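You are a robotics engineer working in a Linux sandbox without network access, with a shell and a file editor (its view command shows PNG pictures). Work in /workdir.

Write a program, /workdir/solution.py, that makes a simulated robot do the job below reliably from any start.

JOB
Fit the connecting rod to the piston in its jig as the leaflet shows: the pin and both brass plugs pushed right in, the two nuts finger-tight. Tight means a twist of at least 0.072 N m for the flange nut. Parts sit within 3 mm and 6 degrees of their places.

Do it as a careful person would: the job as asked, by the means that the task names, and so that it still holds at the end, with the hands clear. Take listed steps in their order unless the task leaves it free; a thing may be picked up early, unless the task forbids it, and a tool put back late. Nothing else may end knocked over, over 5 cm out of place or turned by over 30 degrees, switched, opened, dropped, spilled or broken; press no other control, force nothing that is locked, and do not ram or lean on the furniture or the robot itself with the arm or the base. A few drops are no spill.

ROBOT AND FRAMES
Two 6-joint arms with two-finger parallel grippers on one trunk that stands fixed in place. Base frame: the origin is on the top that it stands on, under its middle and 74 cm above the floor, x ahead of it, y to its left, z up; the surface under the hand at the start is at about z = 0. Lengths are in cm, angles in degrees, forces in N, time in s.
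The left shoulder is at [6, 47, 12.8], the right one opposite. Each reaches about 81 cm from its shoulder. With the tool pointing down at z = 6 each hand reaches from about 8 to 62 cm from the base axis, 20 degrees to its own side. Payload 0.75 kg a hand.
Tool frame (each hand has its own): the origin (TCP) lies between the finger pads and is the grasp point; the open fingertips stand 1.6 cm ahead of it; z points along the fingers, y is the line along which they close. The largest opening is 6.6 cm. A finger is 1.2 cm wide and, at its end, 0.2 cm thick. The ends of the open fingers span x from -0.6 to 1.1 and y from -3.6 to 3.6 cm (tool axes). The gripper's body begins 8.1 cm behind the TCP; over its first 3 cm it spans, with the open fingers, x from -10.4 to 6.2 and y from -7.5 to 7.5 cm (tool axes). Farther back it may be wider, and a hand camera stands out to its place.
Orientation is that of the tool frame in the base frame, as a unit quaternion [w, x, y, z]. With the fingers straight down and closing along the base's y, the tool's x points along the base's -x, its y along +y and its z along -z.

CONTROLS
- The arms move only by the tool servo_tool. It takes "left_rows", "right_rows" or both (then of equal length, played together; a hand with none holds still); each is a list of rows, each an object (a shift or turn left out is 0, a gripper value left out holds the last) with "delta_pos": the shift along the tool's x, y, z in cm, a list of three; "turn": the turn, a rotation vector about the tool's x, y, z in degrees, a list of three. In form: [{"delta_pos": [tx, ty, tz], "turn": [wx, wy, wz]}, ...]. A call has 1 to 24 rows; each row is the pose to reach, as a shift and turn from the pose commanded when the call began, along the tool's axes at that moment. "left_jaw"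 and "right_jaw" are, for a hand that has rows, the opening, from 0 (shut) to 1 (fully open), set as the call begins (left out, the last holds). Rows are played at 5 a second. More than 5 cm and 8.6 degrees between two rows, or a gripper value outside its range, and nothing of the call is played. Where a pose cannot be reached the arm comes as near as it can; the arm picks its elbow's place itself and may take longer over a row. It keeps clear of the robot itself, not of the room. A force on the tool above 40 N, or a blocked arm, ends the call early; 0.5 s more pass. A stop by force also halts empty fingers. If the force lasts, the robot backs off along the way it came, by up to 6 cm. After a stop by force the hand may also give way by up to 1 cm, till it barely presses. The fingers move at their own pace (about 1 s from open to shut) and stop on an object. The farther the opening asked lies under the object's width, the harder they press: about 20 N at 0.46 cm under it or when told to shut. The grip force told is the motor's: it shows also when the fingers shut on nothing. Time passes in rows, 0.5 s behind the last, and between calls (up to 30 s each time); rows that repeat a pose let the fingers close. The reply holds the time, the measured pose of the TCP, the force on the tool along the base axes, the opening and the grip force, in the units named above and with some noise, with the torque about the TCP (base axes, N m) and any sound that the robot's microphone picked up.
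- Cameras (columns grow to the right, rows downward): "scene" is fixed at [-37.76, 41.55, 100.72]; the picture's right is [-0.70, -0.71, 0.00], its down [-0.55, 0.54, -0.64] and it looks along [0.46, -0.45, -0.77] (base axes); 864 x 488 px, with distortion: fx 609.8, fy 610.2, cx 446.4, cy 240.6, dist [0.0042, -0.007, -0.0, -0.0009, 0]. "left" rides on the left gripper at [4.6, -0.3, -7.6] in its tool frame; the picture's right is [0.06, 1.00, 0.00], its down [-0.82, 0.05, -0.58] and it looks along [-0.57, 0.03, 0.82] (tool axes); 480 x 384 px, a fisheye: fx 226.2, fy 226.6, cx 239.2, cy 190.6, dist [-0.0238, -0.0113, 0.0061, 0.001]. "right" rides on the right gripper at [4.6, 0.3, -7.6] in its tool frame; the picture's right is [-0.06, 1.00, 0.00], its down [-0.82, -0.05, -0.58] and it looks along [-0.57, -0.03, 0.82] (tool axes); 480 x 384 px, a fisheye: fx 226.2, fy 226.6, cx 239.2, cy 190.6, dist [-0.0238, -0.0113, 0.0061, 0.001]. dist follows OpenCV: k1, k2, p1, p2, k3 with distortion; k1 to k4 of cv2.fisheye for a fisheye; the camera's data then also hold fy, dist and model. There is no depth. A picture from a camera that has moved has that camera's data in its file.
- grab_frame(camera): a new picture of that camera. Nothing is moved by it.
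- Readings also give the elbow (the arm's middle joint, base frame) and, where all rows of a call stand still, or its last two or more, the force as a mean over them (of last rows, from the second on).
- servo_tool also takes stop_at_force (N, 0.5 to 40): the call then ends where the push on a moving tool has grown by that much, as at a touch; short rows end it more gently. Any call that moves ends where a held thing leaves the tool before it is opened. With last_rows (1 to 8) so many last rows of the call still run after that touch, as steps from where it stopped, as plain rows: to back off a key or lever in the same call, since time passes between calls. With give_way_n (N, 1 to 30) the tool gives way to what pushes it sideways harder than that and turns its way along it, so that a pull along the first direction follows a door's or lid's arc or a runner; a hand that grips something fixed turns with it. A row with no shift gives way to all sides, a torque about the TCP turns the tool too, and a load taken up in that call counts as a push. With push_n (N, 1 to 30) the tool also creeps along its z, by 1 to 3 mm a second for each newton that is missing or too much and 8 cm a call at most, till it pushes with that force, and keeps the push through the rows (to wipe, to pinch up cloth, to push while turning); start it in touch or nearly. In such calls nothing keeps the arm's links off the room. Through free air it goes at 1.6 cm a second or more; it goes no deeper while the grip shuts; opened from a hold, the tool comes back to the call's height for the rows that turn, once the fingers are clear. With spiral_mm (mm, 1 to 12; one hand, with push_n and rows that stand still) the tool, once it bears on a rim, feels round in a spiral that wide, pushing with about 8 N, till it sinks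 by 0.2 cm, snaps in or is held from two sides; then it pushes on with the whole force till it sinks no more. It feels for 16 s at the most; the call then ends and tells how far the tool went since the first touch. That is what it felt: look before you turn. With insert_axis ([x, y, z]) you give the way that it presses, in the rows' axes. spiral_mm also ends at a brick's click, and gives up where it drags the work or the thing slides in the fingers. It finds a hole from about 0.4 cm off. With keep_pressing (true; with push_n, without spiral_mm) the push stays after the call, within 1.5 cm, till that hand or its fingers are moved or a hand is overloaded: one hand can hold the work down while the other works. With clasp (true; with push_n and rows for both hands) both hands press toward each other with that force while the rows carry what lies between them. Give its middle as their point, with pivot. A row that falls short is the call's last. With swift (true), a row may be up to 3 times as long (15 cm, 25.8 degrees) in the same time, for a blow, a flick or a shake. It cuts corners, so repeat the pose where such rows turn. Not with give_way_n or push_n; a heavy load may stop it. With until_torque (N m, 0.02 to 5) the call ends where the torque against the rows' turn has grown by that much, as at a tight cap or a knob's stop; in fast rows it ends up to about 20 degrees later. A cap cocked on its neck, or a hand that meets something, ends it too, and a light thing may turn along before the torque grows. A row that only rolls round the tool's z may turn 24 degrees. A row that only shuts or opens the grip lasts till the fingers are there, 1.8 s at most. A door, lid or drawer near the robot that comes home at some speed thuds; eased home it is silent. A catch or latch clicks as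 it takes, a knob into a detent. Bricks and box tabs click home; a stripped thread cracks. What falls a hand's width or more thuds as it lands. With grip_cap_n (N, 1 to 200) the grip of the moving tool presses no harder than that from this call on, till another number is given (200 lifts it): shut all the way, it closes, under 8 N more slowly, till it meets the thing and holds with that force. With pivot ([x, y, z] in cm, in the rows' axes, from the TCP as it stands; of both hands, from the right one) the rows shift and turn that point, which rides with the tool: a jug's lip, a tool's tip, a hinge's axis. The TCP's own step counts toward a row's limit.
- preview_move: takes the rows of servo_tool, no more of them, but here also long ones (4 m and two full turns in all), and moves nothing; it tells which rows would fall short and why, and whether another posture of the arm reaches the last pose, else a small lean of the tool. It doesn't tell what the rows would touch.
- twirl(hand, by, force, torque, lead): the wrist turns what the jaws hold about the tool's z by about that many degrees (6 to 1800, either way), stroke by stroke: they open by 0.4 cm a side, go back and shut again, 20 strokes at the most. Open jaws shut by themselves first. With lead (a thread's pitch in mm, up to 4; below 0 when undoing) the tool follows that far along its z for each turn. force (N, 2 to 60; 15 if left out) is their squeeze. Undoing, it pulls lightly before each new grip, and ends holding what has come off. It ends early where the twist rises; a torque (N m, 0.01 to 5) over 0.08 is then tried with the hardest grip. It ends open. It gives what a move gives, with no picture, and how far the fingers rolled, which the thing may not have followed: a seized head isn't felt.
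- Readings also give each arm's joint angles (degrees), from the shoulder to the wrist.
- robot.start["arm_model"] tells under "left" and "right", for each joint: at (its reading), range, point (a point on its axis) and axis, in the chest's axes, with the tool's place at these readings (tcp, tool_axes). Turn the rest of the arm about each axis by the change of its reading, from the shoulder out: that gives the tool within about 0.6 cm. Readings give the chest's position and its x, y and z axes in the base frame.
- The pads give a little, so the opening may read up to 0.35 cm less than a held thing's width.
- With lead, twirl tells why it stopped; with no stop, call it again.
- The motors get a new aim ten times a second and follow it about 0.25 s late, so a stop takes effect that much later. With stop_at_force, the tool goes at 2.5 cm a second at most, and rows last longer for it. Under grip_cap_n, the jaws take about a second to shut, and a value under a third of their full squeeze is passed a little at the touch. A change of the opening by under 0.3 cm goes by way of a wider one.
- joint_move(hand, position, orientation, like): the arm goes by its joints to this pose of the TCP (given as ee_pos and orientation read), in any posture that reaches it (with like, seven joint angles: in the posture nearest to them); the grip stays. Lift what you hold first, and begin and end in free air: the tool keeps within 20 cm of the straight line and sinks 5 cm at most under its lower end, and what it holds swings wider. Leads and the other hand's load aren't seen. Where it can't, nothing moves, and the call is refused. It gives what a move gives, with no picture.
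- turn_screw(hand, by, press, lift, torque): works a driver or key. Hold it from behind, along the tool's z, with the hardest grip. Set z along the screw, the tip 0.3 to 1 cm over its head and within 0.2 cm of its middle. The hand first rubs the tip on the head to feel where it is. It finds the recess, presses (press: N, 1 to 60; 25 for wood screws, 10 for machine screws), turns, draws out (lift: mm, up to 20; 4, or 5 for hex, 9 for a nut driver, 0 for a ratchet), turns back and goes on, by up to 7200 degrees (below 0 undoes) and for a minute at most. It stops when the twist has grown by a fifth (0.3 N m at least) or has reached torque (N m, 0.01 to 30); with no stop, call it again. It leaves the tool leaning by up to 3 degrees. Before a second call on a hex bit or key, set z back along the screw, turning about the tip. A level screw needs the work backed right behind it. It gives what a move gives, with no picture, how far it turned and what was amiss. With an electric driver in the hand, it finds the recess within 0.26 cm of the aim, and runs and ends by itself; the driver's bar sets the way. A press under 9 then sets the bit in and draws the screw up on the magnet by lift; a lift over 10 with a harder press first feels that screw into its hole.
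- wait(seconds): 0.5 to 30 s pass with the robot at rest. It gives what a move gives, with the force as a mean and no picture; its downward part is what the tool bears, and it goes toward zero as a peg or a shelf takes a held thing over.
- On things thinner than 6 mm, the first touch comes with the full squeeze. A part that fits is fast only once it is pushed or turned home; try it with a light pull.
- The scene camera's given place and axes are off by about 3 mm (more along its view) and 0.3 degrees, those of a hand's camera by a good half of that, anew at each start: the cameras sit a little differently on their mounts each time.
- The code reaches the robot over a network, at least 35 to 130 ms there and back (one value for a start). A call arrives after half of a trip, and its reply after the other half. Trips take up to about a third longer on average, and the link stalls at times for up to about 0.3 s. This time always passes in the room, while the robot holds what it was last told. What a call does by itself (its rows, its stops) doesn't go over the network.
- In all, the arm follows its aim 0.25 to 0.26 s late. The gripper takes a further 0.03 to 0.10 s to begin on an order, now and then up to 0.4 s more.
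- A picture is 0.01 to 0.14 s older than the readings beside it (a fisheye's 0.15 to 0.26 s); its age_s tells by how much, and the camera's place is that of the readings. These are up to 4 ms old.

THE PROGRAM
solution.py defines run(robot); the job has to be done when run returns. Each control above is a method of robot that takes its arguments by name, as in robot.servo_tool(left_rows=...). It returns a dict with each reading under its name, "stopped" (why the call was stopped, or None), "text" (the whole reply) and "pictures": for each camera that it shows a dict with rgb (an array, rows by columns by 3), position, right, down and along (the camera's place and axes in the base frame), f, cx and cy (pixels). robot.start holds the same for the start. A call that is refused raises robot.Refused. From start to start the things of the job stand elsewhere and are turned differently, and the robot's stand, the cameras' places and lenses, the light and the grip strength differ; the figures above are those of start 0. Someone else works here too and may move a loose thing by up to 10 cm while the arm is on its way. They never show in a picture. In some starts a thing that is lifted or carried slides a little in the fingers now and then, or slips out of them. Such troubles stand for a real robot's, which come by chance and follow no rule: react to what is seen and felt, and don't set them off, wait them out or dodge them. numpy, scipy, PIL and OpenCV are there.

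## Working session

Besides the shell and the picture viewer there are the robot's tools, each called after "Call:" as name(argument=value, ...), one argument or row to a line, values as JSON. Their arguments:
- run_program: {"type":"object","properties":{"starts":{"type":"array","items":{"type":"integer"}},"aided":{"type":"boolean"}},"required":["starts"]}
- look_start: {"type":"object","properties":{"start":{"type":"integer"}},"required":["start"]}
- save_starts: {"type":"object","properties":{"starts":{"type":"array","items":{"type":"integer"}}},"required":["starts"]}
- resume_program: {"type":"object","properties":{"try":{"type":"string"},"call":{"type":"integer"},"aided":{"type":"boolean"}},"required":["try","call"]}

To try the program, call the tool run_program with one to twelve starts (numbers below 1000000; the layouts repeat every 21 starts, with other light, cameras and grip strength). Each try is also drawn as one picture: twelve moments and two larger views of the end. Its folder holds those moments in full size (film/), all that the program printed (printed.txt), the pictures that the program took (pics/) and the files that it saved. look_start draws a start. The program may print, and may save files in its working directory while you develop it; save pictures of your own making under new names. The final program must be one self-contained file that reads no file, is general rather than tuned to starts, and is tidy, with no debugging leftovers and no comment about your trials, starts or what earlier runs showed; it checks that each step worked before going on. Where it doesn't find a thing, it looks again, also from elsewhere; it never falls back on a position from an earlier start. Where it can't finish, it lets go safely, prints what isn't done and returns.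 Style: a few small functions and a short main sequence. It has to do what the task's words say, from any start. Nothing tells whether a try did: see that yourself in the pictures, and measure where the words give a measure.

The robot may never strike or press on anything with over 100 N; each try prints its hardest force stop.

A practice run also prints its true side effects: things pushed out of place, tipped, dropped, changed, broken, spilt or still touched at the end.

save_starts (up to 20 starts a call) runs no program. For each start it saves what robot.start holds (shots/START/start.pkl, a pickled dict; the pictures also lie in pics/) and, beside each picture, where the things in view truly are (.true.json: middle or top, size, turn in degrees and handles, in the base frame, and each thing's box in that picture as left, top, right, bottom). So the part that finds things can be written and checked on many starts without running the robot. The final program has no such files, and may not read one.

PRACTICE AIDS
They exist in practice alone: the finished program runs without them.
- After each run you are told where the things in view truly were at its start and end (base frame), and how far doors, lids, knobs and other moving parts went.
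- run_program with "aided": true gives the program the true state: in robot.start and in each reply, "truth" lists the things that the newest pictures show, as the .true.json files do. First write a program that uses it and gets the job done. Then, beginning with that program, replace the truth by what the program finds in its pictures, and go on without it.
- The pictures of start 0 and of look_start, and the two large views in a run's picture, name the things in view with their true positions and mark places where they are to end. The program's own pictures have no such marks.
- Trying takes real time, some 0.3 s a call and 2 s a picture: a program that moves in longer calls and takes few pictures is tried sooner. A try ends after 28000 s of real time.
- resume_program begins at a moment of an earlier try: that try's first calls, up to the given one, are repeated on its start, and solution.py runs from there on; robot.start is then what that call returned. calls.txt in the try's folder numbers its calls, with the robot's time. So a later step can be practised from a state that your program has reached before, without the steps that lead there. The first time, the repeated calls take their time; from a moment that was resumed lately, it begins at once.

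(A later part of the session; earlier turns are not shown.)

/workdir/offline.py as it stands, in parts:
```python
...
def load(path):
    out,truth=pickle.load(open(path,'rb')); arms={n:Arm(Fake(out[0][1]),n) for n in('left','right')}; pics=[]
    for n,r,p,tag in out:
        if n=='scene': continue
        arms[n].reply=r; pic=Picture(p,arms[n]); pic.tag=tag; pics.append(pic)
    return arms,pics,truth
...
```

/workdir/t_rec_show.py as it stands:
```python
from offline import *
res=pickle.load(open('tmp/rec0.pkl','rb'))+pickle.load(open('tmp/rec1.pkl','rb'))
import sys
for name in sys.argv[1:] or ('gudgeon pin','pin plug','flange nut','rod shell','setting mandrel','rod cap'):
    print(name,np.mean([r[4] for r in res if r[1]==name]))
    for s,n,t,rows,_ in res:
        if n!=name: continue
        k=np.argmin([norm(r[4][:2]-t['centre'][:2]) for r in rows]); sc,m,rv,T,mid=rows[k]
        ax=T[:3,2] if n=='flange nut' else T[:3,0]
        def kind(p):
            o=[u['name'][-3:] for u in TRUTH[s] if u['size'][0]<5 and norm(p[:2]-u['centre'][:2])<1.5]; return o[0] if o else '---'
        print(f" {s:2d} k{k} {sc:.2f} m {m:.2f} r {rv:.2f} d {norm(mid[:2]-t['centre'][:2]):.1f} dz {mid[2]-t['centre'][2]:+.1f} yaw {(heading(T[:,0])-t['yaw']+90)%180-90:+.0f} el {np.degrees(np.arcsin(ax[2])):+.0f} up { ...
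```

```bash
cd /workdir && python t_rec_show.py 'gudgeon pin' 'setting mandrel' 'rod cap' | cut -c1-200 | grep -vE "^ +(2|4|6|8|10|12|16|18|3|7|9|15|19) k. .*pin 0" | head -60; python - <<'E'
import pickle
T=pickle.load(open('/workdir/truth.pkl','rb'))
print(type(T),len(T))
for s in (1,5,7,12,14,19):
    print(s,[(t['name'][-6:],t['centre'],t['yaw'],t['tilt']) for t in T[s] if t['name'] not in('leaflet','piston')])
E
```

```text
gudgeon pin 2.317180373999999
  0 k0 0.54 m 0.25 r 0.00 d 0.2 dz -0.1 yaw -0 el +0 up 24/0 | --- 0.33 0.21 --- 0.27 0.17
 14 k1 0.28 m 0.33 r 0.00 d 0.6 dz -0.1 yaw +0 el +1 up 1/6 | --- 0.30 0.20 --- 0.27 0.20
  1 k2 0.35 m 0.21 r 0.00 d 7.8 dz -0.5 yaw +68 el +0 up 0/0 | --- 0.41 0.15 --- 0.35 0.10
  5 k0 0.56 m 0.32 r 0.00 d 0.4 dz -0.1 yaw -1 el -0 up 0/0 | --- 0.40 0.19 --- 0.31 0.23
 11 k0 0.44 m 0.27 r 0.00 d 0.8 dz -0.0 yaw +1 el +16 up 25/14 | --- 0.24 0.23 --- 0.23 0.21
 13 k0 0.51 m 0.37 r 0.00 d 0.6 dz -0.0 yaw +0 el +0 up 0/0 | --- 0.31 0.24 --- 0.31 0.25
 17 k0 0.57 m 0.40 r 0.00 d 0.3 dz -0.0 yaw +0 el +0 up 0/0 | --- 0.48 0.24 --- 0.36 0.21
setting mandrel 3.5583868537499916
  0 k0 0.83 m 0.42 r 0.00 d 0.2 dz -0.0 yaw +0 el -0 up 0/11 | rel 0.24 0.38 rel 0.18 0.17
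  2 k0 0.59 m 0.40 r 0.00 d 0.2 dz +0.0 yaw +1 el +0 up 0/0 | rel 0.24 0.11 rel 0.19 0.19
  4 k1 0.26 m 0.37 r 0.00 d 0.7 dz -0.1 yaw +0 el -0 up 0/0 | rel 0.72 0.37 rel 0.19 0.34
  6 k0 0.74 m 0.42 r 0.00 d 0.4 dz +0.1 yaw +0 el +0 up 0/0 | rel 0.24 0.13 rel 0.18 0.21
  8 k0 0.70 m 0.39 r 0.00 d 0.1 dz +0.1 yaw -2 el -0 up 0/0 | rel 0.18 0.35
 10 k0 0.67 m 0.41 r 0.00 d 0.2 dz +0.0 yaw +0 el -0 up 0/0 | rel 0.21 0.11
 12 k0 0.72 m 0.40 r 0.00 d 0.3 dz +0.0 yaw -0 el -0 up 0/0 | rel 0.25 0.15
 14 k0 0.79 m 0.45 r 0.00 d 0.6 dz +0.1 yaw +1 el -0 up 0/0 | --- 0.26 0.12 rel 0.19 0.15
 16 k0 0.73 m 0.43 r 0.00 d 0.3 dz +0.0 yaw +0 el +0 up 0/0 | rel 0.24 0.18 rel 0.21 0.15
 18 k1 0.29 m 0.12 r 0.00 d 0.4 dz -0.8 yaw -80 el -5 up 17/0 | rel 0.62 0.43 --- 0.19 0.10
  1 k2 0.09 m 0.31 r 0.00 d 0.2 dz +0.1 yaw -1 el -0 up 3/0 | rel 0.54 0.34 rel 0.11 0.12
  3 k2 0.18 m 0.11 r 0.00 d 0.3 dz +0.8 yaw -1 el -24 up 25/0 | rel 0.61 0.40 rel 0.26 0.14
  5 k0 0.63 m 0.42 r 0.00 d 0.5 dz -0.0 yaw -0 el -0 up 0/0 | --- 0.28 0.11 rel 0.18 0.16
  7 k1 0.25 m 0.16 r 0.00 d 0.2 dz -0.1 yaw -34 el -67 up 112/0 | rel 0.74 0.42 rel 0.20 0.12
  9 k0 0.78 m 0.43 r 0.00 d 0.3 dz +0.0 yaw -1 el -0 up 0/0 | rel 0.26 0.14
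 11 k0 0.66 m 0.41 r 0.00 d 0.5 dz +0.0 yaw +1 el -0 up 0/0 | rel 0.17 0.13 rel 0.16 0.13
 13 k0 0.74 m 0.45 r 0.00 d 0.8 dz -0.0 yaw +1 el -0 up 0/0 | --- 0.25 0.16 --- 0.21 0.13
 15 k0 0.65 m 0.40 r 0.00 d 0.1 dz +0.1 yaw -0 el -0 up 0/0 | rel 0.21 0.17 rel 0.18 0.13
 17 k0 0.73 m 0.39 r 0.00 d 0.6 dz +0.0 yaw -0 el -0 up 0/0 | rel 0.26 0.37 --- 0.23 0.12
 19 k0 0.71 m 0.41 r 0.00 d 0.3 dz +0.0 yaw +0 el -0 up 0/0 | rel 0.24 0.31
rod cap 2.751116845000004
  0 k2 0.24 m 0.38 r 0.00 d 0.2 dz +0.0 yaw +0 el +0 up 0/0 | cap 0.39 0.38 cap 0.28 0.38
  2 k0 0.40 m 0.40 r 0.00 d 0.3 dz +0.0 yaw -0 el -1 up 1/0 | cap 0.30 0.39 --- 0.29 0.17
  4 k0 0.40 m 0.38 r 0.00 d 0.6 dz +0.0 yaw -0 el -0 up 0/0 | cap 0.27 0.15 cap 0.25 0.38
  6 k1 0.25 m 0.37 r 0.00 d 7.2 dz +0.0 yaw -9 el -0 up 0/0 | --- 0.33 0.36 --- 0.21 0.17
  8 k2 0.22 m 0.21 r 0.00 d 0.5 dz -0.0 yaw -5 el +1 up 1/0 | cap 0.41 0.33 cap 0.29 0.33
 10 k0 0.47 m 0.33 r 0.00 d 0.3 dz +0.0 yaw -0 el -2 up 2/0 | --- 0.41 0.11 cap 0.36 0.33
 12 k1 0.27 m 0.37 r 0.00 d 0.3 dz -0.1 yaw -0 el +0 up 0/0 | cap 0.36 0.37 cap 0.25 0.33
 14 k2 0.29 m 0.32 r 0.00 d 0.5 dz -0.0 yaw +0 el -1 up 1/0 | cap 0.44 0.36 cap 0.34 0.12
 18 k1 0.29 m 0.23 r 0.00 d 0.7 dz -0.0 yaw +3 el +9 up 9/0 | cap 0.39 0.21 cap 0.24 0.33
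  1 k0 0.37 m 0.34 r 0.00 d 0.3 dz -0.0 yaw -1 el -1 up 1/0 | cap 0.26 0.16 cap 0.23 0.34
  3 k0 0.44 m 0.36 r 0.00 d 0.6 dz +0.0 yaw +1 el -1 up 1/0 | cap 0.31 0.32 cap 0.31 0.32
  5 k2 0.27 m 0.35 r 0.00 d 0.3 dz +0.1 yaw +0 el -1 up 1/0 | cap 0.38 0.35
  7 k0 0.37 m 0.37 r 0.00 d 0.4 dz +0.0 yaw -1 el +0 up 0/0 | cap 0.29 0.33 --- 0.23 0.11
  9 k2 0.22 m 0.33 r 0.00 d 0.6 dz +0.0 yaw -1 el +0 up 0/0 | cap 0.32 0.37 --- 0.24 0.15
 11 k1 0.23 m 0.17 r 0.00 d 6.0 dz -0.2 yaw +19 el -7 up 9/0 | 
 13 k1 0.28 m 0.38 r 0.00 d 0.7 dz +0.0 yaw -0 el +0 up 0/0 | cap 0.36 0.38 cap 0.24 0.38
 15 k2 0.43 m 0.13 r 0.00 d 8.1 dz +2.4 yaw +35 el -27 up 27/0 | --- 0.52 0.11
 17 k2 0.25 m 0.31 r 0.00 d 0.7 dz +0.1 yaw -1 el -0 up 0/0 | cap 0.36 0.31 cap 0.30 0.31
 19 k2 0.23 m 0.33 r 0.00 d 0.3 dz -0.0 yaw -0 el -1 up 1/0 | cap 0.34 0.33 --- 0.26 0.13
<class 'dict'> 20
1 [('ng rod', [8.6, -23.7, 9.0], 69.0, 0), ('on pin', [26.5, -33.4, 1.5], 164.0, 0), ('n plug', [20.9, -20.2, 0.7], -173.0, 20), ('n plug', [22.3, -40.8, 1.4], -41.0, 17), (' shell', [1.4, 18.3, 0.8], -136.0, 0), ('andrel', [6.0, 26.2, 1.7], -113.0, 0), ('od cap', [32.7, 9.7, 1.1], -51.0, 0), ('ge nut', [28.5, 21.5, 0.5], -33.0, 0), ('ge nut', [29.9, 25.3, 0.5], -97.0, 0), ('holder', [21.0, 19.0, 0.9], 90.0, 0), ('holder', [9.0, 14.0, 1.1], 90.0, 0), ('holder', [8.6, -23.7, 6.1], 69.0, 0), ('holder', [24.9, -36.3, 1.1], 53.0, 0)]
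5 [('ng rod', [33.5, 15.4, 9.0], -98.0, 0), ('on pin', [3.1, 25.1, 0.8], -36.0, 0), ('n plug', [12.2, 10.9, 0.7], 37.0, 20), ('n plug', [18.3, 35.6, 1.0], -11.0, 90), (' shell', [15.8, -19.7, 0.8], -90.0, 0), ('andrel', [9.8, -12.7, 1.7], 122.0, 0), ('od cap', [32.1, 4.1, 1.1], -34.0, 0), ('ge nut', [-0.5, -25.6, 0.5], -112.0, 0), ('ge nut', [3.5, -26.5, 0.5], 61.0, 0), ('holder', [33.5, 15.4, 6.1], -98.0, 0), ('holder', [21.0, -24.0, 1.1], -90.0, 0), ('holder', [9.0, -29.0, 0.9], -90.0, 0), ('holder', [15.2, 30.4, 1.1], -74.0, 0)]
7 [('ng rod', [25.0, 22.8, 9.0], -109.0, 0), ('on pin', [7.5, 20.6, 1.2], 146.0, 13), ('n plug', [11.9, 9.5, 0.7], 33.0, 20), ('n plug', [4.1, 29.9, 0.7], -168.0, 20), (' shell', [26.5, 10.5, 0.8], 25.0, 0), ('andrel', [22.1, -11.7, 1.7], -16.0, 0), ('od cap', [3.1, -15.6, 1.1], 140.0, 0), ('ge nut', [14.3, -26.4, 0.5], -1.0, 0), ('ge nut', [3.2, -30.9, 1.7], 64.0, 0), ('holder', [25.0, 22.8, 6.1], -109.0, 0), ('holder', [21.0, -24.0, 1.1], -90.0, 0), ('holder', [11.2, 20.3, 1.1], -102.0, 0), ('holder', [3.5, -27.3, 0.9], -126.0, 0)]
12 [('ng rod', [33.8, 17.9, 9.0], -59.0, 0), ('on pin', [13.4, 15.0, 1.2], -144.0, 13), ('n plug', [22.1, 10.5, 1.0], -106.0, 90), ('n plug', [12.8, 32.5, 0.7], 114.0, 20), (' shell', [25.3, -21.4, 1.1], -41.0, 26), ('andrel', [14.1, -9.6, 1.7], 163.0, 0), ('od cap', [8.7, -17.0, 1.1], 45.0, 0), ('ge nut', [22.8, -12.0, 0.5], -174.0, 0), ('ge nut', [9.6, -29.6, 1.7], -12.0, 0), ('holder', [33.8, 17.9, 6.1], -59.0, 0), ('holder', [21.7, -23.9, 1.1], -91.0, 0), ('holder', [15.4, 19.3, 1.1], -60.0, 0), ('holder', [7.8, -28.3, 0.9], -110.0, 0)]
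14 [('ng rod', [32.5, 9.9, 9.0], -92.0, 0), ('on pin', [23.6, 18.5, 0.8], -82.0, 6), ('n plug', [9.8, 11.0, 0.7], 137.0, 20), ('n plug', [0.0, 32.7, 0.7], -145.0, 27), (' shell', [15.8, -31.6, 0.8], -170.0, 0), ('andrel', [31.0, 1.2, 1.7], -177.0, 0), ('od cap', [11.7, -13.0, 1.1], 146.0, 0), ('ge nut', [-3.0, -13.0, 0.5], -120.0, 0), ('ge nut', [14.9, -27.3, 0.5], 144.0, 180), ('holder', [21.0, -24.0, 1.1], -90.0, 0), ('holder', [10.3, -23.3, 0.9], -111.0, 0), ('ch bin', [59.0, 47.0, 3.8], -87.0, 0), ('holder', [20.1, 18.5, 1.1], -76.0, 0), ('holder', [32.5, 9.9, 6.1], -92.0, 0)]
19 [('ng rod', [29.8, 20.0, 9.0], -59.0, 0), ('on pin', [7.9, 19.1, 0.8], 93.0, 23), ('n plug', [3.3, 11.7, 0.7], 79.0, 20), ('n plug', [4.2, 35.4, 0.7], 74.0, 20), (' shell', [3.8, -13.7, 0.8], 121.0, 0), ('andrel', [29.2, -13.1, 1.7], 67.0, 0), ('od cap', [33.1, -27.3, 1.1], 49.0, 0), ('ge nut', [1.1, -27.3, 0.5], -161.0, 0), ('ge nut', [12.4, -23.9, 1.7], 173.0, 0), ('holder', [21.0, -24.0, 1.1], -90.0, 0), ('ch bin', [59.0, 47.0, 3.8], -87.0, 0), ('holder', [11.6, -20.9, 0.9], -118.0, 0), ('holder', [29.8, 20.0, 6.1], -59.0, 0)]
```

View /workdir/tmp/layouts.png

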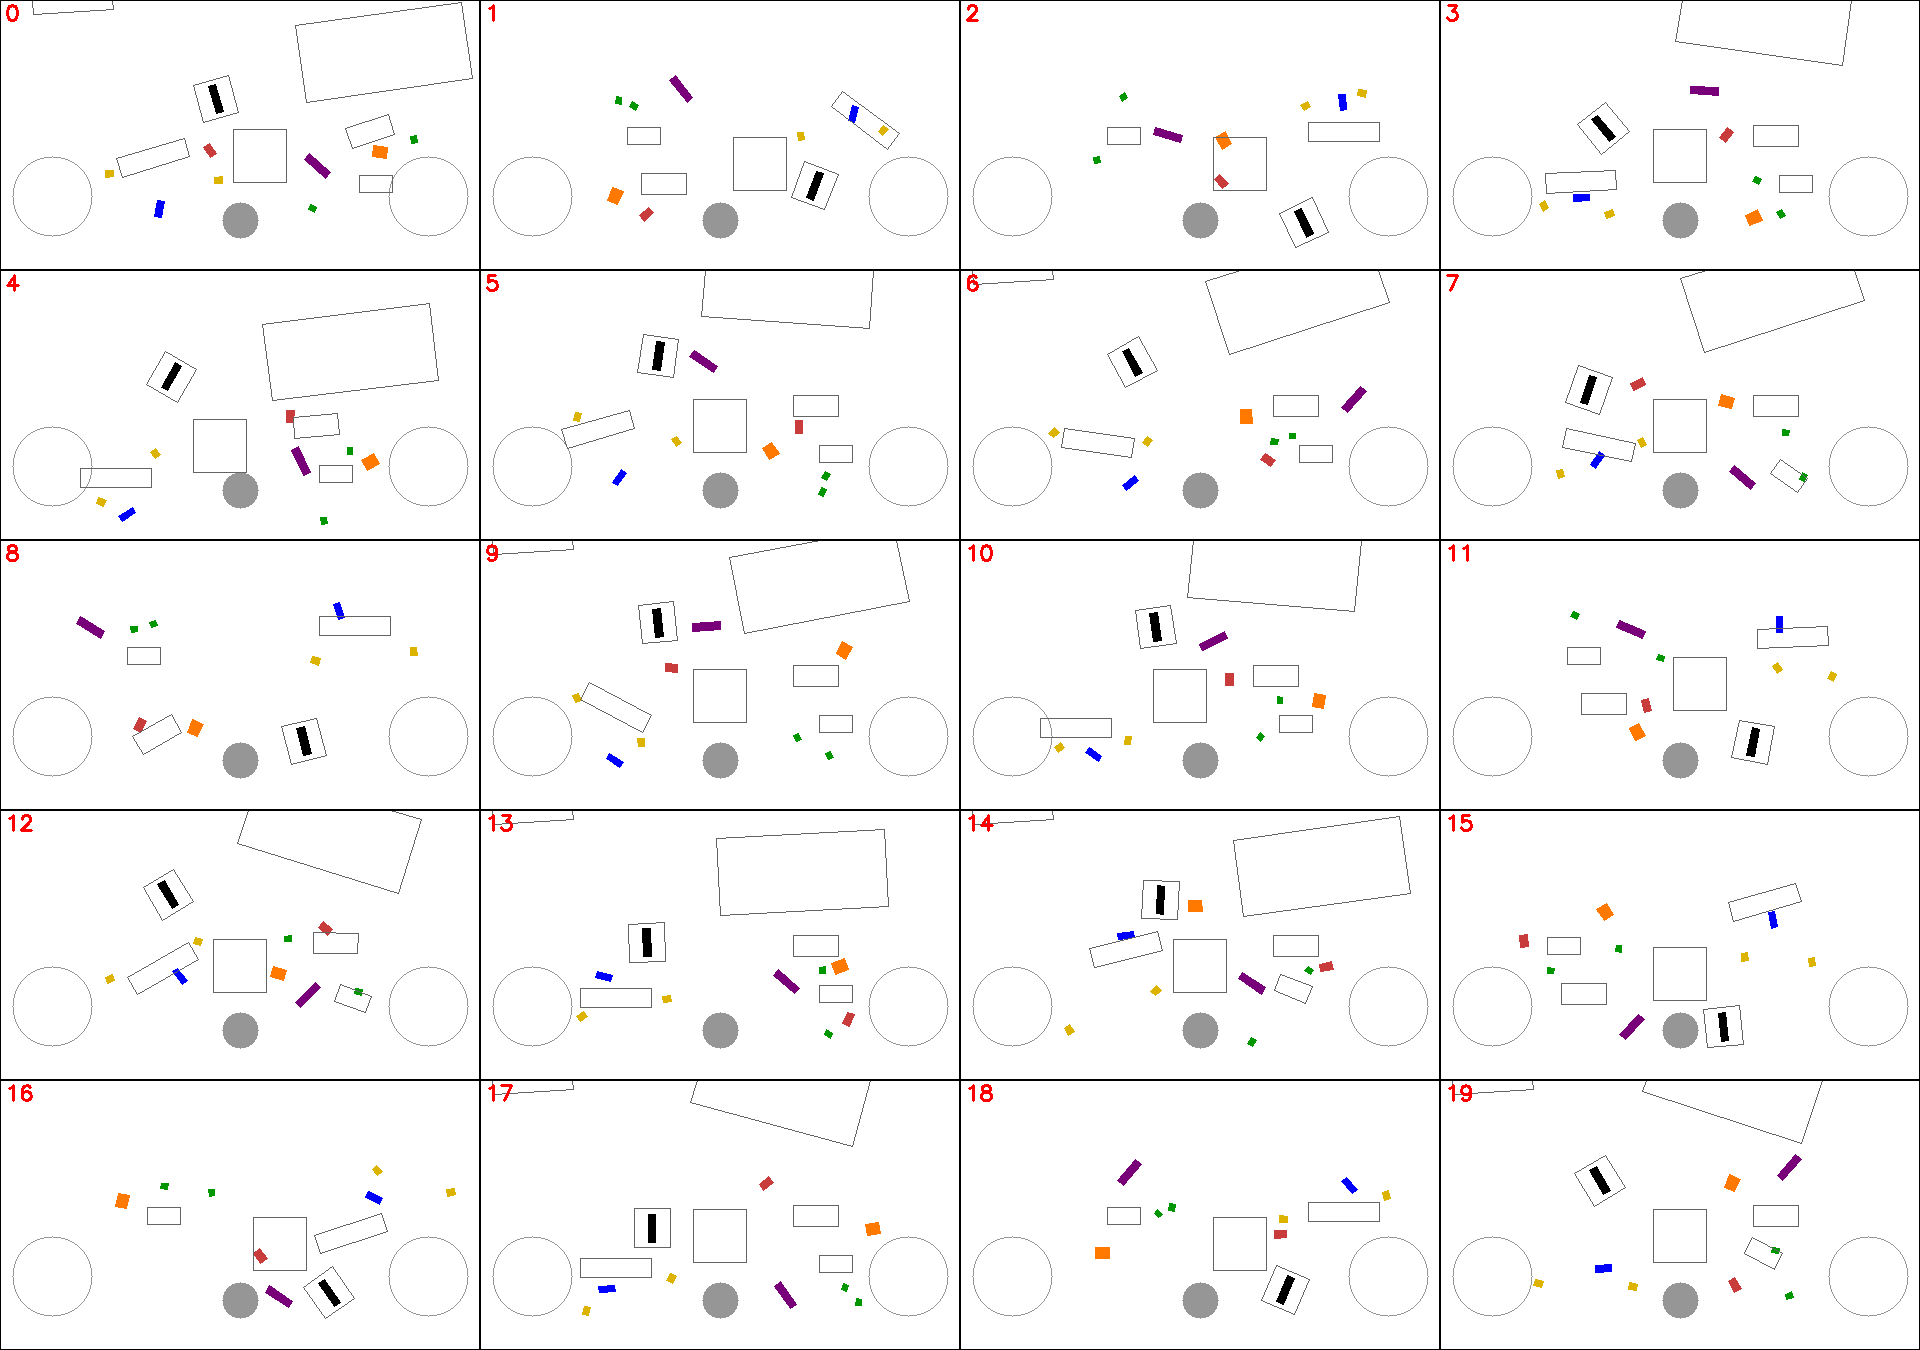

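```bash
cd /workdir && ls runs/023_start9 runs/022_start9 runs/017_start9; for r in 022 023; do echo == $r; cat runs/${r}_start9/*.py 2>/dev/null | head -60; cut -c1-210 runs/${r}_start9/log.txt | grep -v settle | head -50; done
```

```text
runs/017_start9:
calls.txt
film
film.png
log.txt
pics
plugin.pkl
plugover.pkl
printed.txt
solution.py

runs/022_start9:
calls.txt
film
film.png
log.txt
pics
printed.txt
solution.py
stop.pkl

runs/023_start9:
calls.txt
film
film.png
log.txt
pics
printed.txt
solution.py
== 022
import sys; sys.path.insert(0,'/workdir')
from dev import *
def roll(a,by,step=22,gap=None,hold=1,**kw):
    n=int(abs(by)/step)+1
    if gap is not None: kw[a.name+'_jaw']=gap/6.6
    a.reply=a.robot.servo_tool(**{a.name+'_rows':[{'turn':[0,0,by*min(i+1,n)/n]} for i in range(n+hold)]},**kw)
    a.sent=a.reading if a.reply['stopped'] else a.sent@Rz(by)
def run(robot):
    robot=Log(robot); note=robot.note
    arms,kw=restore(robot,'021_start9/stop'); cal=kw['cal']; L,R=arms; J=cal.jig; goal,G=kw['goal'],kw['G']; pics=[]
    def tip(): return apply(R.tool,[0,0,1.6])
    def st(tag): note(tag,state(R),tip()-[*goal[:2,3],0],'q6',R.joints[5],'lag',six(inv(R.reading)@R.sent)[5])
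    t0=time.time(); st('start')
    R.grip(2.4); roll(R,-180); st('back')
    for k in range(5):
        for _ in range(3):
            miss=np.r_[goal[:2,3],19.95]-tip()
            if abs(miss[2])<.1: break
            R.move(at(*(miss*[.5,.5,1]))@R.aim,.5,2); st('height')
        R.grip(0); st('grip')
        q=R.joints[5]; roll(R,120-q,until_torque=.1); d=R.joints[5]-q; st(f'fwd {d:.0f}'); robot.show('flange nut','rod cap')
        if R.reply['stopped']: break
        R.grip(2.4); roll(R,-240); st('back')
    save(robot,'stop',arms,cal=cal,goal=goal,G=G); note(time.time()-t0)
    R.grip(2.4); st('open'); roll(R,-60); st('back'); pics.append(R.look()); R.grip(0); st('grip'); robot.show('flange nut','rod cap')
    for k in range(10):
        roll(R,3,2,hold=3); st('slow'); robot.show('flange nut','rod cap')
    R.grip(2.4); robot.show('flange nut','rod cap'); pics.append(R.look())
[333 0s] start right p[18.56 -0.12 22.5 ] aim[0. 0. 0.] gap 0.0 grip 20.5 F[0.2, 0.9, 0.6] T[-0.04, 0.0, 0.01] [ 0.01 -0.1  20.9 ] q6 90.2 lag 0.0
[335 496s] back right p[18.59 -0.11 22.56] aim[-0.02 -0.01 -0.06] gap 2.42 grip 0.1 F[-0.1, -0.5, 0.6] T[0.02, -0.02, -0.02] [ 0.04 -0.09 20.96] q6 -90.85 lag 1.05
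[336 498s] height right p[18.6  -0.01 21.26] aim[-0.05 -0.06  0.23] gap 2.42 grip 0.0 F[0.59, 3.58, 1.4] T[-0.04, 0.02, -0.03] [ 0.04 -0.   19.66] q6 -91.19 lag 1.4
[337 499s] height right p[18.59 -0.13 21.27] aim[-0.06  0.06  0.52] gap 2.42 grip 0.1 F[-0.17, -0.26, -0.73] T[0.03, 0.01, -0.01] [ 0.03 -0.13 19.67] q6 -91.2 lag 1.4
[338 500s] height right p[18.58 -0.18 21.79] aim[-0.07  0.17  0.28] gap 2.42 grip 0.1 F[-0.95, -2.87, -1.91] T[0.04, 0.0, -0.04] [ 0.03 -0.17 20.19] q6 -91.22 lag 1.4
[339 502s] grip right p[18.58 -0.1  21.95] aim[-0.07  0.1   0.12] gap 1.36 grip 25.9 F[-0.82, -3.25, -0.6] T[0.11, 0.01, 0.0] [ 0.03 -0.09 20.35] q6 -91.2 lag 1.39
[340 504s] fwd 211 right p[18.49 -0.06 21.88] aim[0.02 0.05 0.19] gap 1.35 grip 26.1 F[-0.4, -1.7, 0.9] T[0.07, -0.05, 0.03] [-0.06 -0.05 20.28] q6 119.56 lag 1.96
[341 504s] TRUTH flange nut [([18.5, -0.1, 20.2], -119.0, 1), ([1.1, -27.4, 0.5], 114.0, 0)]
[341 504s] TRUTH rod cap [([16.0, 0.0, 18.4], -90.0, 1)]
[343 509s] back right p[18.56  0.02 21.85] aim[-0.05 -0.03  0.22] gap 2.39 grip 0.1 F[1.0, 4.4, 0.8] T[0.0, 0.03, -0.05] [ 0.01  0.03 20.25] q6 -119.72 lag 1.19
[344 510s] height right p[18.56  0.05 21.68] aim[-0.06 -0.07  0.09] gap 2.39 grip 0.0 F[0.63, 3.55, 1.62] T[-0.03, 0.03, -0.02] [ 0.01  0.07 20.08] q6 -119.7 lag 1.19
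[345 512s] height right p[18.57  0.06 21.61] aim[-0.07 -0.12  0.03] gap 2.39 grip 0.0 F[0.95, 3.48, 1.32] T[-0.04, -0.01, -0.05] [ 0.02  0.08 20.01] q6 -119.83 lag 1.32
[346 513s] grip right p[18.59  0.06 21.56] aim[-0.09 -0.12  0.08] gap 1.35 grip 25.8 F[0.76, 3.35, 2.99] T[-0.04, -0.03, 0.01] [ 0.04  0.08 19.96] q6 -119.97 lag 1.44
[347 516s] fwd 240 right p[18.51  0.05 21.46] aim[-0.01 -0.11  0.18] gap 1.36 grip 26.5 F[-0.1, 4.4, 1.6] T[-0.01, 0.02, 0.04] [-0.05  0.07 19.86] q6 119.66 lag 1.82
[348 516s] TRUTH flange nut [([18.6, 0.0, 20.1], -2.0, 0), ([1.1, -27.4, 0.5], 114.0, 0)]
[348 516s] TRUTH rod cap [([16.0, 0.0, 18.3], -90.0, 0)]
[350 521s] back right p[18.46 -0.06 21.33] aim[0.04 0.01 0.31] gap 2.44 grip 0.0 F[0.7, 1.7, -0.1] T[-0.02, 0.04, -0.02] [-0.1  -0.06 19.73] q6 -119.76 lag 1.29
[351 522s] height right p[18.46 -0.09 21.52] aim[0.09 0.06 0.35] gap 2.44 grip 0.1 F[-0.68, -2.34, -1.77] T[0.04, 0.0, -0.02] [-0.09 -0.08 19.92] q6 -120.0 lag 1.52
[352 524s] grip right p[18.46 -0.11 21.72] aim[0.09 0.08 0.15] gap 1.23 grip 25.9 F[-1.18, -3.66, -0.73] T[0.08, 0.03, 0.01] [-0.1  -0.1  20.12] q6 -120.04 lag 1.52
[353 527s] fwd 240 right p[18.62 -0.08 21.6 ] aim[-0.07  0.05  0.27] gap 1.23 grip 25.8 F[1.9, 1.7, -0.3] T[-0.12, 0.05, 0.04] [ 0.07 -0.07 20.  ] q6 119.55 lag 1.85
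[354 527s] TRUTH flange nut [([18.5, 0.0, 20.0], 104.0, 0), ([1.1, -27.4, 0.5], 114.0, 0)]
[354 527s] TRUTH rod cap [([16.0, 0.1, 18.3], -90.0, 0)]
[356 532s] back right p[18.6  -0.05 21.75] aim[-0.05  0.02  0.12] gap 2.43 grip 0.1 F[-0.7, 0.6, 0.1] T[-0.02, 0.01, -0.03] [ 0.05 -0.04 20.15] q6 -119.79 lag 1.2
[357 533s] height right p[18.61  0.   21.51] aim[-0.09 -0.01  0.16] gap 2.43 grip 0.1 F[1.04, 3.61, 1.38] T[-0.06, 0.0, -0.03] [ 0.06  0.02 19.91] q6 -119.78 lag 1.2
[358 534s] grip right p[18.61  0.01 21.51] aim[-0.09 -0.02  0.16] gap 1.21 grip 25.5 F[1.18, 3.87, 2.08] T[-0.08, -0.01, -0.03] [ 0.06  0.03 19.91] q6 -119.92 lag 1.32
[359 537s] !! servo_tool stopped in row 12 (right hand): the torque grew by the amount asked; the commanded pose is now the measured one ['stopped in row 12 (right hand): the torque grew by the amount asked; th
[359 537s] fwd 214 right p[18.22  0.1  21.47] aim[0. 0. 0.] gap 1.22 grip 26.0 F[0.0, 2.9, -0.7] T[-0.01, 0.01, -0.07] [-0.34  0.12 19.87] q6 93.6 lag 0.0
[360 537s] TRUTH flange nut [([18.6, 0.0, 19.9], -109.0, 0), ([1.1, -27.4, 0.5], 114.0, 0)]
[360 537s] TRUTH rod cap [([16.0, 0.0, 18.3], -90.0, 0)]
[360 537s] SAVED stop
[360 537s] 92.98
[361 539s] open right p[18.3   0.   21.44] aim[-0.08  0.1   0.03] gap 2.42 grip 0.1 F[0.05, 1.33, 0.72] T[-0.06, 0.02, -0.02] [-0.27  0.01 19.84] q6 93.23 lag 0.23
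[362 540s] back right p[18.33 -0.11 21.43] aim[-0.11  0.21  0.04] gap 2.42 grip 0.0 F[-1.5, -4.8, -2.2] T[0.04, -0.03, -0.03] [-0.23 -0.1  19.83] q6 33.28 lag 0.15
[364 542s] grip right p[18.35 -0.12 21.45] aim[-0.13  0.22  0.02] gap 1.2 grip 26.3 F[-1.53, -4.13, -0.6] T[0.05, -0.03, -0.01] [-0.21 -0.11 19.85] q6 33.26 lag 0.15
[365 542s] TRUTH flange nut [([18.6, 0.0, 19.9], -109.0, 0), ([1.1, -27.4, 0.5], 114.0, 0)]
[365 542s] TRUTH rod cap [([16.0, 0.1, 18.3], -90.0, 0)]
[366 544s] slow right p[18.36 -0.1  21.45] aim[-0.14  0.2   0.02] gap 1.21 grip 25.6 F[-0.73, -0.44, 2.68] T[-0.16, 0.09, 0.13] [-0.2  -0.09 19.85] q6 35.38 lag 1.04
[367 544s] TRUTH flange nut [([18.6, 0.0, 19.9], -109.0, 0), ([1.1, -27.4, 0.5], 114.0, 0)]
[367 544s] TRUTH rod cap [([16.0, 0.1, 18.3], -90.0, 0)]
[368 546s] slow right p[18.34 -0.15 21.45] aim[-0.12  0.25  0.02] gap 1.2 grip 25.7 F[-0.77, -2.33, 1.51] T[-0.16, 0.08, 0.14] [-0.22 -0.15 19.85] q6 38.43 lag 1.0
[369 546s] TRUTH flange nut [([18.6, 0.0, 19.9], -110.0, 0), ([1.1, -27.4, 0.5], 114.0, 0)]
[369 546s] TRUTH rod cap [([16.0, 0.0, 18.3], -91.0, 0)]
[370 548s] slow right p[18.33 -0.12 21.45] aim[-0.11  0.22  0.02] gap 1.22 grip 26.5 F[-0.49, -0.85, 2.65] T[-0.14, 0.04, 0.13] [-0.23 -0.12 19.85] q6 41.57 lag 0.89
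[371 548s] TRUTH flange nut [([18.6, 0.0, 19.9], -110.0, 1), ([1.1, -27.4, 0.5], 114.0, 0)]
[371 548s] TRUTH rod cap [([16.0, 0.1, 18.3], -91.0, 1)]
[372 549s] slow right p[18.31 -0.15 21.46] aim[-0.09  0.25  0.01] gap 1.23 grip 25.9 F[-1.55, -5.2, 0.18] T[0.03, -0.02, 0.11] [-0.25 -0.15 19.86] q6 44.29 lag 1.16
[373 549s] TRUTH flange nut [([18.6, 0.0, 19.9], -111.0, 0), ([1.1, -27.4, 0.5], 114.0, 0)]
[373 549s] TRUTH rod cap [([16.0, 0.1, 18.3], -91.0, 0)]
[374 551s] slow right p[18.28 -0.12 21.46] aim[-0.06  0.22  0.01] gap 1.26 grip 26.1 F[-1.44, -4.52, -0.01] T[0.04, 0.0, 0.13] [-0.28 -0.12 19.86] q6 47.68 lag 0.83
[375 551s] TRUTH flange nut [([18.6, 0.0, 19.9], -111.0, 1), ([1.1, -27.4, 0.5], 114.0, 0)]
== 023
import sys; sys.path.insert(0,'/workdir')
from dev import *
def run(robot):
    robot=Log(robot); note=robot.note
    arms,kw=restore(robot,'022_start9/stop'); cal=kw['cal']; L,R=arms; J=cal.jig; goal,G=kw['goal'],kw['G']; pics=[]
    N=np.r_[goal[:2,3],19.9]
    def st(tag): note(tag,state(R),apply(inv(R.tool),N),'q6',R.joints[5],'lag',six(inv(R.reading)@R.sent)[5],[v for k,v in R.reply.items() if 'mean' in k and 'right' in k])
    st('start'); note(list(R.reply))
    R.grip(2.4); yaw=heading(R.tool[:,0])
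    T=at(*N)@Rz(yaw+120+180)@DOWN@at(-.3,0,-1.6)
    go(R,at(z=1.2)@T); R.settle(at(z=1)@T,[0,0,1.6],DN); R.advance(T,[0,0,1.6],DN); st('down'); pics.append(R.look())
    R.grip(0); st('grip'); robot.show('flange nut'); pics.append(R.look())
    A=R.aim
    for k in range(1,16):
        R.move(A@at(.3)@Rz(3*k)@at(-.3),hold=4); st('slow'); robot.show('flange nut')
    pics.append(R.look())
    R.grip(2.4); robot.show('flange nut','rod cap'); pics.append(R.look())
[360 0s] start right p[18.22  0.1  21.47] aim[0. 0. 0.] gap 1.22 grip 26.0 F[0.0, 2.9, -0.7] T[-0.01, 0.01, -0.07] [-0.36  0.01  1.57] q6 93.6 lag 0.0 []
[360 0s] ['stopped', 'text', 'time_s', 'left_ee_pos', 'left_orientation', 'left_force', 'left_torque', 'left_gripper_width', 'left_grip_force', 'left_joint angles', 'left_elbow', 'right_ee_pos', 'right_orientat
[365 550s] advance 0.86 [-0.05  0.07 -0.02] [2.1, 6.2, 2.8]
[365 550s] down right p[18.55  0.23 21.52] aim[-0.11 -0.07  0.72] gap 2.42 grip 0.1 F[1.72, 6.24, 1.63] T[-0.08, 0.01, 0.01] [0.22 0.04 1.62] q6 -26.75 lag 1.05 [[1.72, 6.24, 1.63]]
[367 551s] grip right p[18.51  0.24 21.52] aim[-0.07 -0.08  0.72] gap 1.22 grip 25.9 F[1.27, 5.46, 0.74] T[-0.02, -0.07, 0.03] [ 0.24 -0.    1.62] q6 -26.84 lag 1.14 [[1.27, 5.46, 0.74]]
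[368 551s] TRUTH flange nut [([18.6, 0.0, 19.9], -109.0, 0), ([1.1, -27.4, 0.5], 114.0, 0)]
[370 553s] slow right p[18.51  0.19 21.53] aim[-0.06 -0.03  0.71] gap 1.23 grip 26.5 F[1.41, 5.63, 1.62] T[-0.06, -0.07, 0.17] [ 0.2  -0.02  1.63] q6 -23.99 lag 1.29 [[1.41, 5.63, 1.62]]
[371 553s] TRUTH flange nut [([18.6, 0.0, 19.9], -110.0, 0), ([1.1, -27.4, 0.5], 114.0, 0)]
[372 555s] slow right p[18.54  0.17 21.54] aim[-0.07 -0.01  0.7 ] gap 1.23 grip 25.6 F[0.68, 3.5, -0.07] T[0.08, 0.09, 0.16] [0.18 0.   1.64] q6 -21.2 lag 1.44 [[0.68, 3.5, -0.07]]
[373 555s] TRUTH flange nut [([18.6, 0.0, 19.9], -112.0, 0), ([1.1, -27.4, 0.5], 114.0, 0)]
[374 557s] slow right p[18.54  0.15 21.55] aim[-0.06  0.01  0.69] gap 1.25 grip 25.7 F[0.24, 0.77, -1.32] T[0.06, -0.12, 0.19] [ 0.16 -0.01  1.65] q6 -17.96 lag 1.2 [[0.24, 0.77, -1.32]]
[375 557s] TRUTH flange nut [([18.6, 0.0, 19.9], -112.0, 0), ([1.1, -27.4, 0.5], 114.0, 0)]
[376 559s] slow right p[18.53  0.09 21.59] aim[-0.03  0.07  0.65] gap 1.3 grip 26.0 F[-0.59, -1.42, -4.02] T[0.13, -0.14, 0.17] [ 0.09 -0.03  1.69] q6 -15.07 lag 1.28 [[-0.59, -1.42, -4.02]]
[377 559s] TRUTH flange nut [([18.5, -0.1, 20.0], -113.0, 1), ([1.1, -27.4, 0.5], 114.0, 0)]
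[378 561s] slow right p[18.52  0.07 21.6 ] aim[-0.    0.09  0.65] gap 1.33 grip 25.6 F[-1.5, -2.6, -4.37] T[0.16, -0.03, 0.13] [ 0.07 -0.04  1.7 ] q6 -12.17 lag 1.36 [[-1.5, -2.6, -4.37]]
[379 561s] TRUTH flange nut [([18.5, -0.1, 20.0], -113.0, 1), ([1.1, -27.4, 0.5], 114.0, 0)]
[380 562s] slow right p[18.52  0.06 21.61] aim[0.01 0.1  0.64] gap 1.32 grip 25.5 F[-0.73, -1.52, -0.47] T[0.0, 0.09, 0.15] [ 0.05 -0.05  1.71] q6 -8.67 lag 0.88 [[-0.73, -1.52, -0.47]]
[381 562s] TRUTH flange nut [([18.5, -0.1, 20.0], -113.0, 1), ([1.1, -27.4, 0.5], 114.0, 0)]
[382 564s] slow right p[18.55  0.05 21.62] aim[-0.    0.11  0.63] gap 1.37 grip 26.1 F[-1.17, -2.76, -1.84] T[-0.03, 0.03, 0.14] [ 0.04 -0.02  1.72] q6 -6.07 lag 1.2 [[-1.17, -2.76, -1.84]]
[383 564s] TRUTH flange nut [([18.5, -0.1, 20.0], -114.0, 1), ([1.1, -27.4, 0.5], 114.0, 0)]
[384 566s] slow right p[18.55  0.07 21.62] aim[0.01 0.09 0.63] gap 1.38 grip 26.1 F[-1.04, -0.52, 0.2] T[-0.02, 0.03, 0.13] [ 0.06 -0.03  1.72] q6 -3.11 lag 1.26 [[-1.04, -0.52, 0.2]]
[385 566s] TRUTH flange nut [([18.5, 0.0, 20.0], -114.0, 0), ([1.1, -27.4, 0.5], 114.0, 0)]
[386 568s] slow right p[18.55  0.04 21.63] aim[0.03 0.11 0.62] gap 1.41 grip 25.8 F[-0.98, -1.75, -0.68] T[-0.04, 0.02, 0.14] [ 0.03 -0.02  1.73] q6 0.14 lag 1.0 [[-0.98, -1.75, -0.68]]
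[387 568s] TRUTH flange nut [([18.5, 0.0, 20.0], -114.0, 0), ([1.1, -27.4, 0.5], 114.0, 0)]
[388 570s] slow right p[18.57  0.09 21.62] aim[0.02 0.06 0.62] gap 1.42 grip 26.3 F[0.19, 1.83, -0.38] T[-0.06, -0.05, 0.11] [ 0.09 -0.02  1.72] q6 3.0 lag 1.14 [[0.19, 1.83, -0.38]]
[389 570s] TRUTH flange nut [([18.5, 0.0, 19.9], -114.0, 0), ([1.1, -27.4, 0.5], 114.0, 0)]
[390 572s] slow right p[18.54 -0.   21.65] aim[0.07 0.14 0.6 ] gap 1.42 grip 25.7 F[-1.63, -2.81, -1.03] T[0.09, 0.01, 0.08] [-0.02 -0.02  1.75] q6 5.79 lag 1.34 [[-1.63, -2.81, -1.03]]
[391 572s] TRUTH flange nut [([18.5, -0.1, 20.0], -114.0, 1), ([1.1, -27.4, 0.5], 114.0, 0)]
[392 573s] slow right p[18.58  0.07 21.64] aim[0.04 0.06 0.61] gap 1.42 grip 26.1 F[0.14, 1.75, 0.0] T[-0.07, -0.01, 0.11] [ 0.07 -0.01  1.74] q6 8.73 lag 1.38 [[0.14, 1.75, 0.0]]
[393 573s] TRUTH flange nut [([18.6, 0.0, 19.9], -114.0, 0), ([1.1, -27.4, 0.5], 114.0, 0)]
[394 575s] slow right p[18.56 -0.02 21.67] aim[0.07 0.15 0.58] gap 1.42 grip 26.2 F[-1.9, -3.48, -2.01] T[0.07, 0.0, 0.06] [-0.03  0.01  1.77] q6 11.83 lag 1.3 [[-1.9, -3.48, -2.01]]
[395 575s] TRUTH flange nut [([18.5, -0.1, 20.0], -114.0, 1), ([1.1, -27.4, 0.5], 114.0, 0)]
[396 577s] slow right p[18.57  0.01 21.67] aim[0.08 0.11 0.58] gap 1.41 grip 26.3 F[-0.85, 0.54, -0.27] T[-0.05, 0.08, 0.03] [0.01 0.   1.77] q6 14.88 lag 1.21 [[-0.85, 0.54, -0.27]]
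[397 577s] TRUTH flange nut [([18.6, 0.0, 20.0], -114.0, 0), ([1.1, -27.4, 0.5], 114.0, 0)]
[398 579s] slow right p[18.58  0.02 21.67] aim[0.08 0.09 0.58] gap 1.36 grip 25.7 F[-0.92, 0.5, -0.06] T[-0.05, 0.02, 0.03] [0.02 0.01 1.77] q6 18.04 lag 1.09 [[-0.92, 0.5, -0.06]]
[399 579s] TRUTH flange nut [([18.6, 0.0, 19.9], -114.0, 0), ([1.1, -27.4, 0.5], 114.0, 0)]
[402 581s] TRUTH flange nut [([18.6, 0.0, 19.9], -114.0, 0), ([1.1, -27.4, 0.5], 114.0, 0)]
[402 581s] TRUTH rod cap [([16.0, 0.0, 18.3], -91.0, 0)]
```

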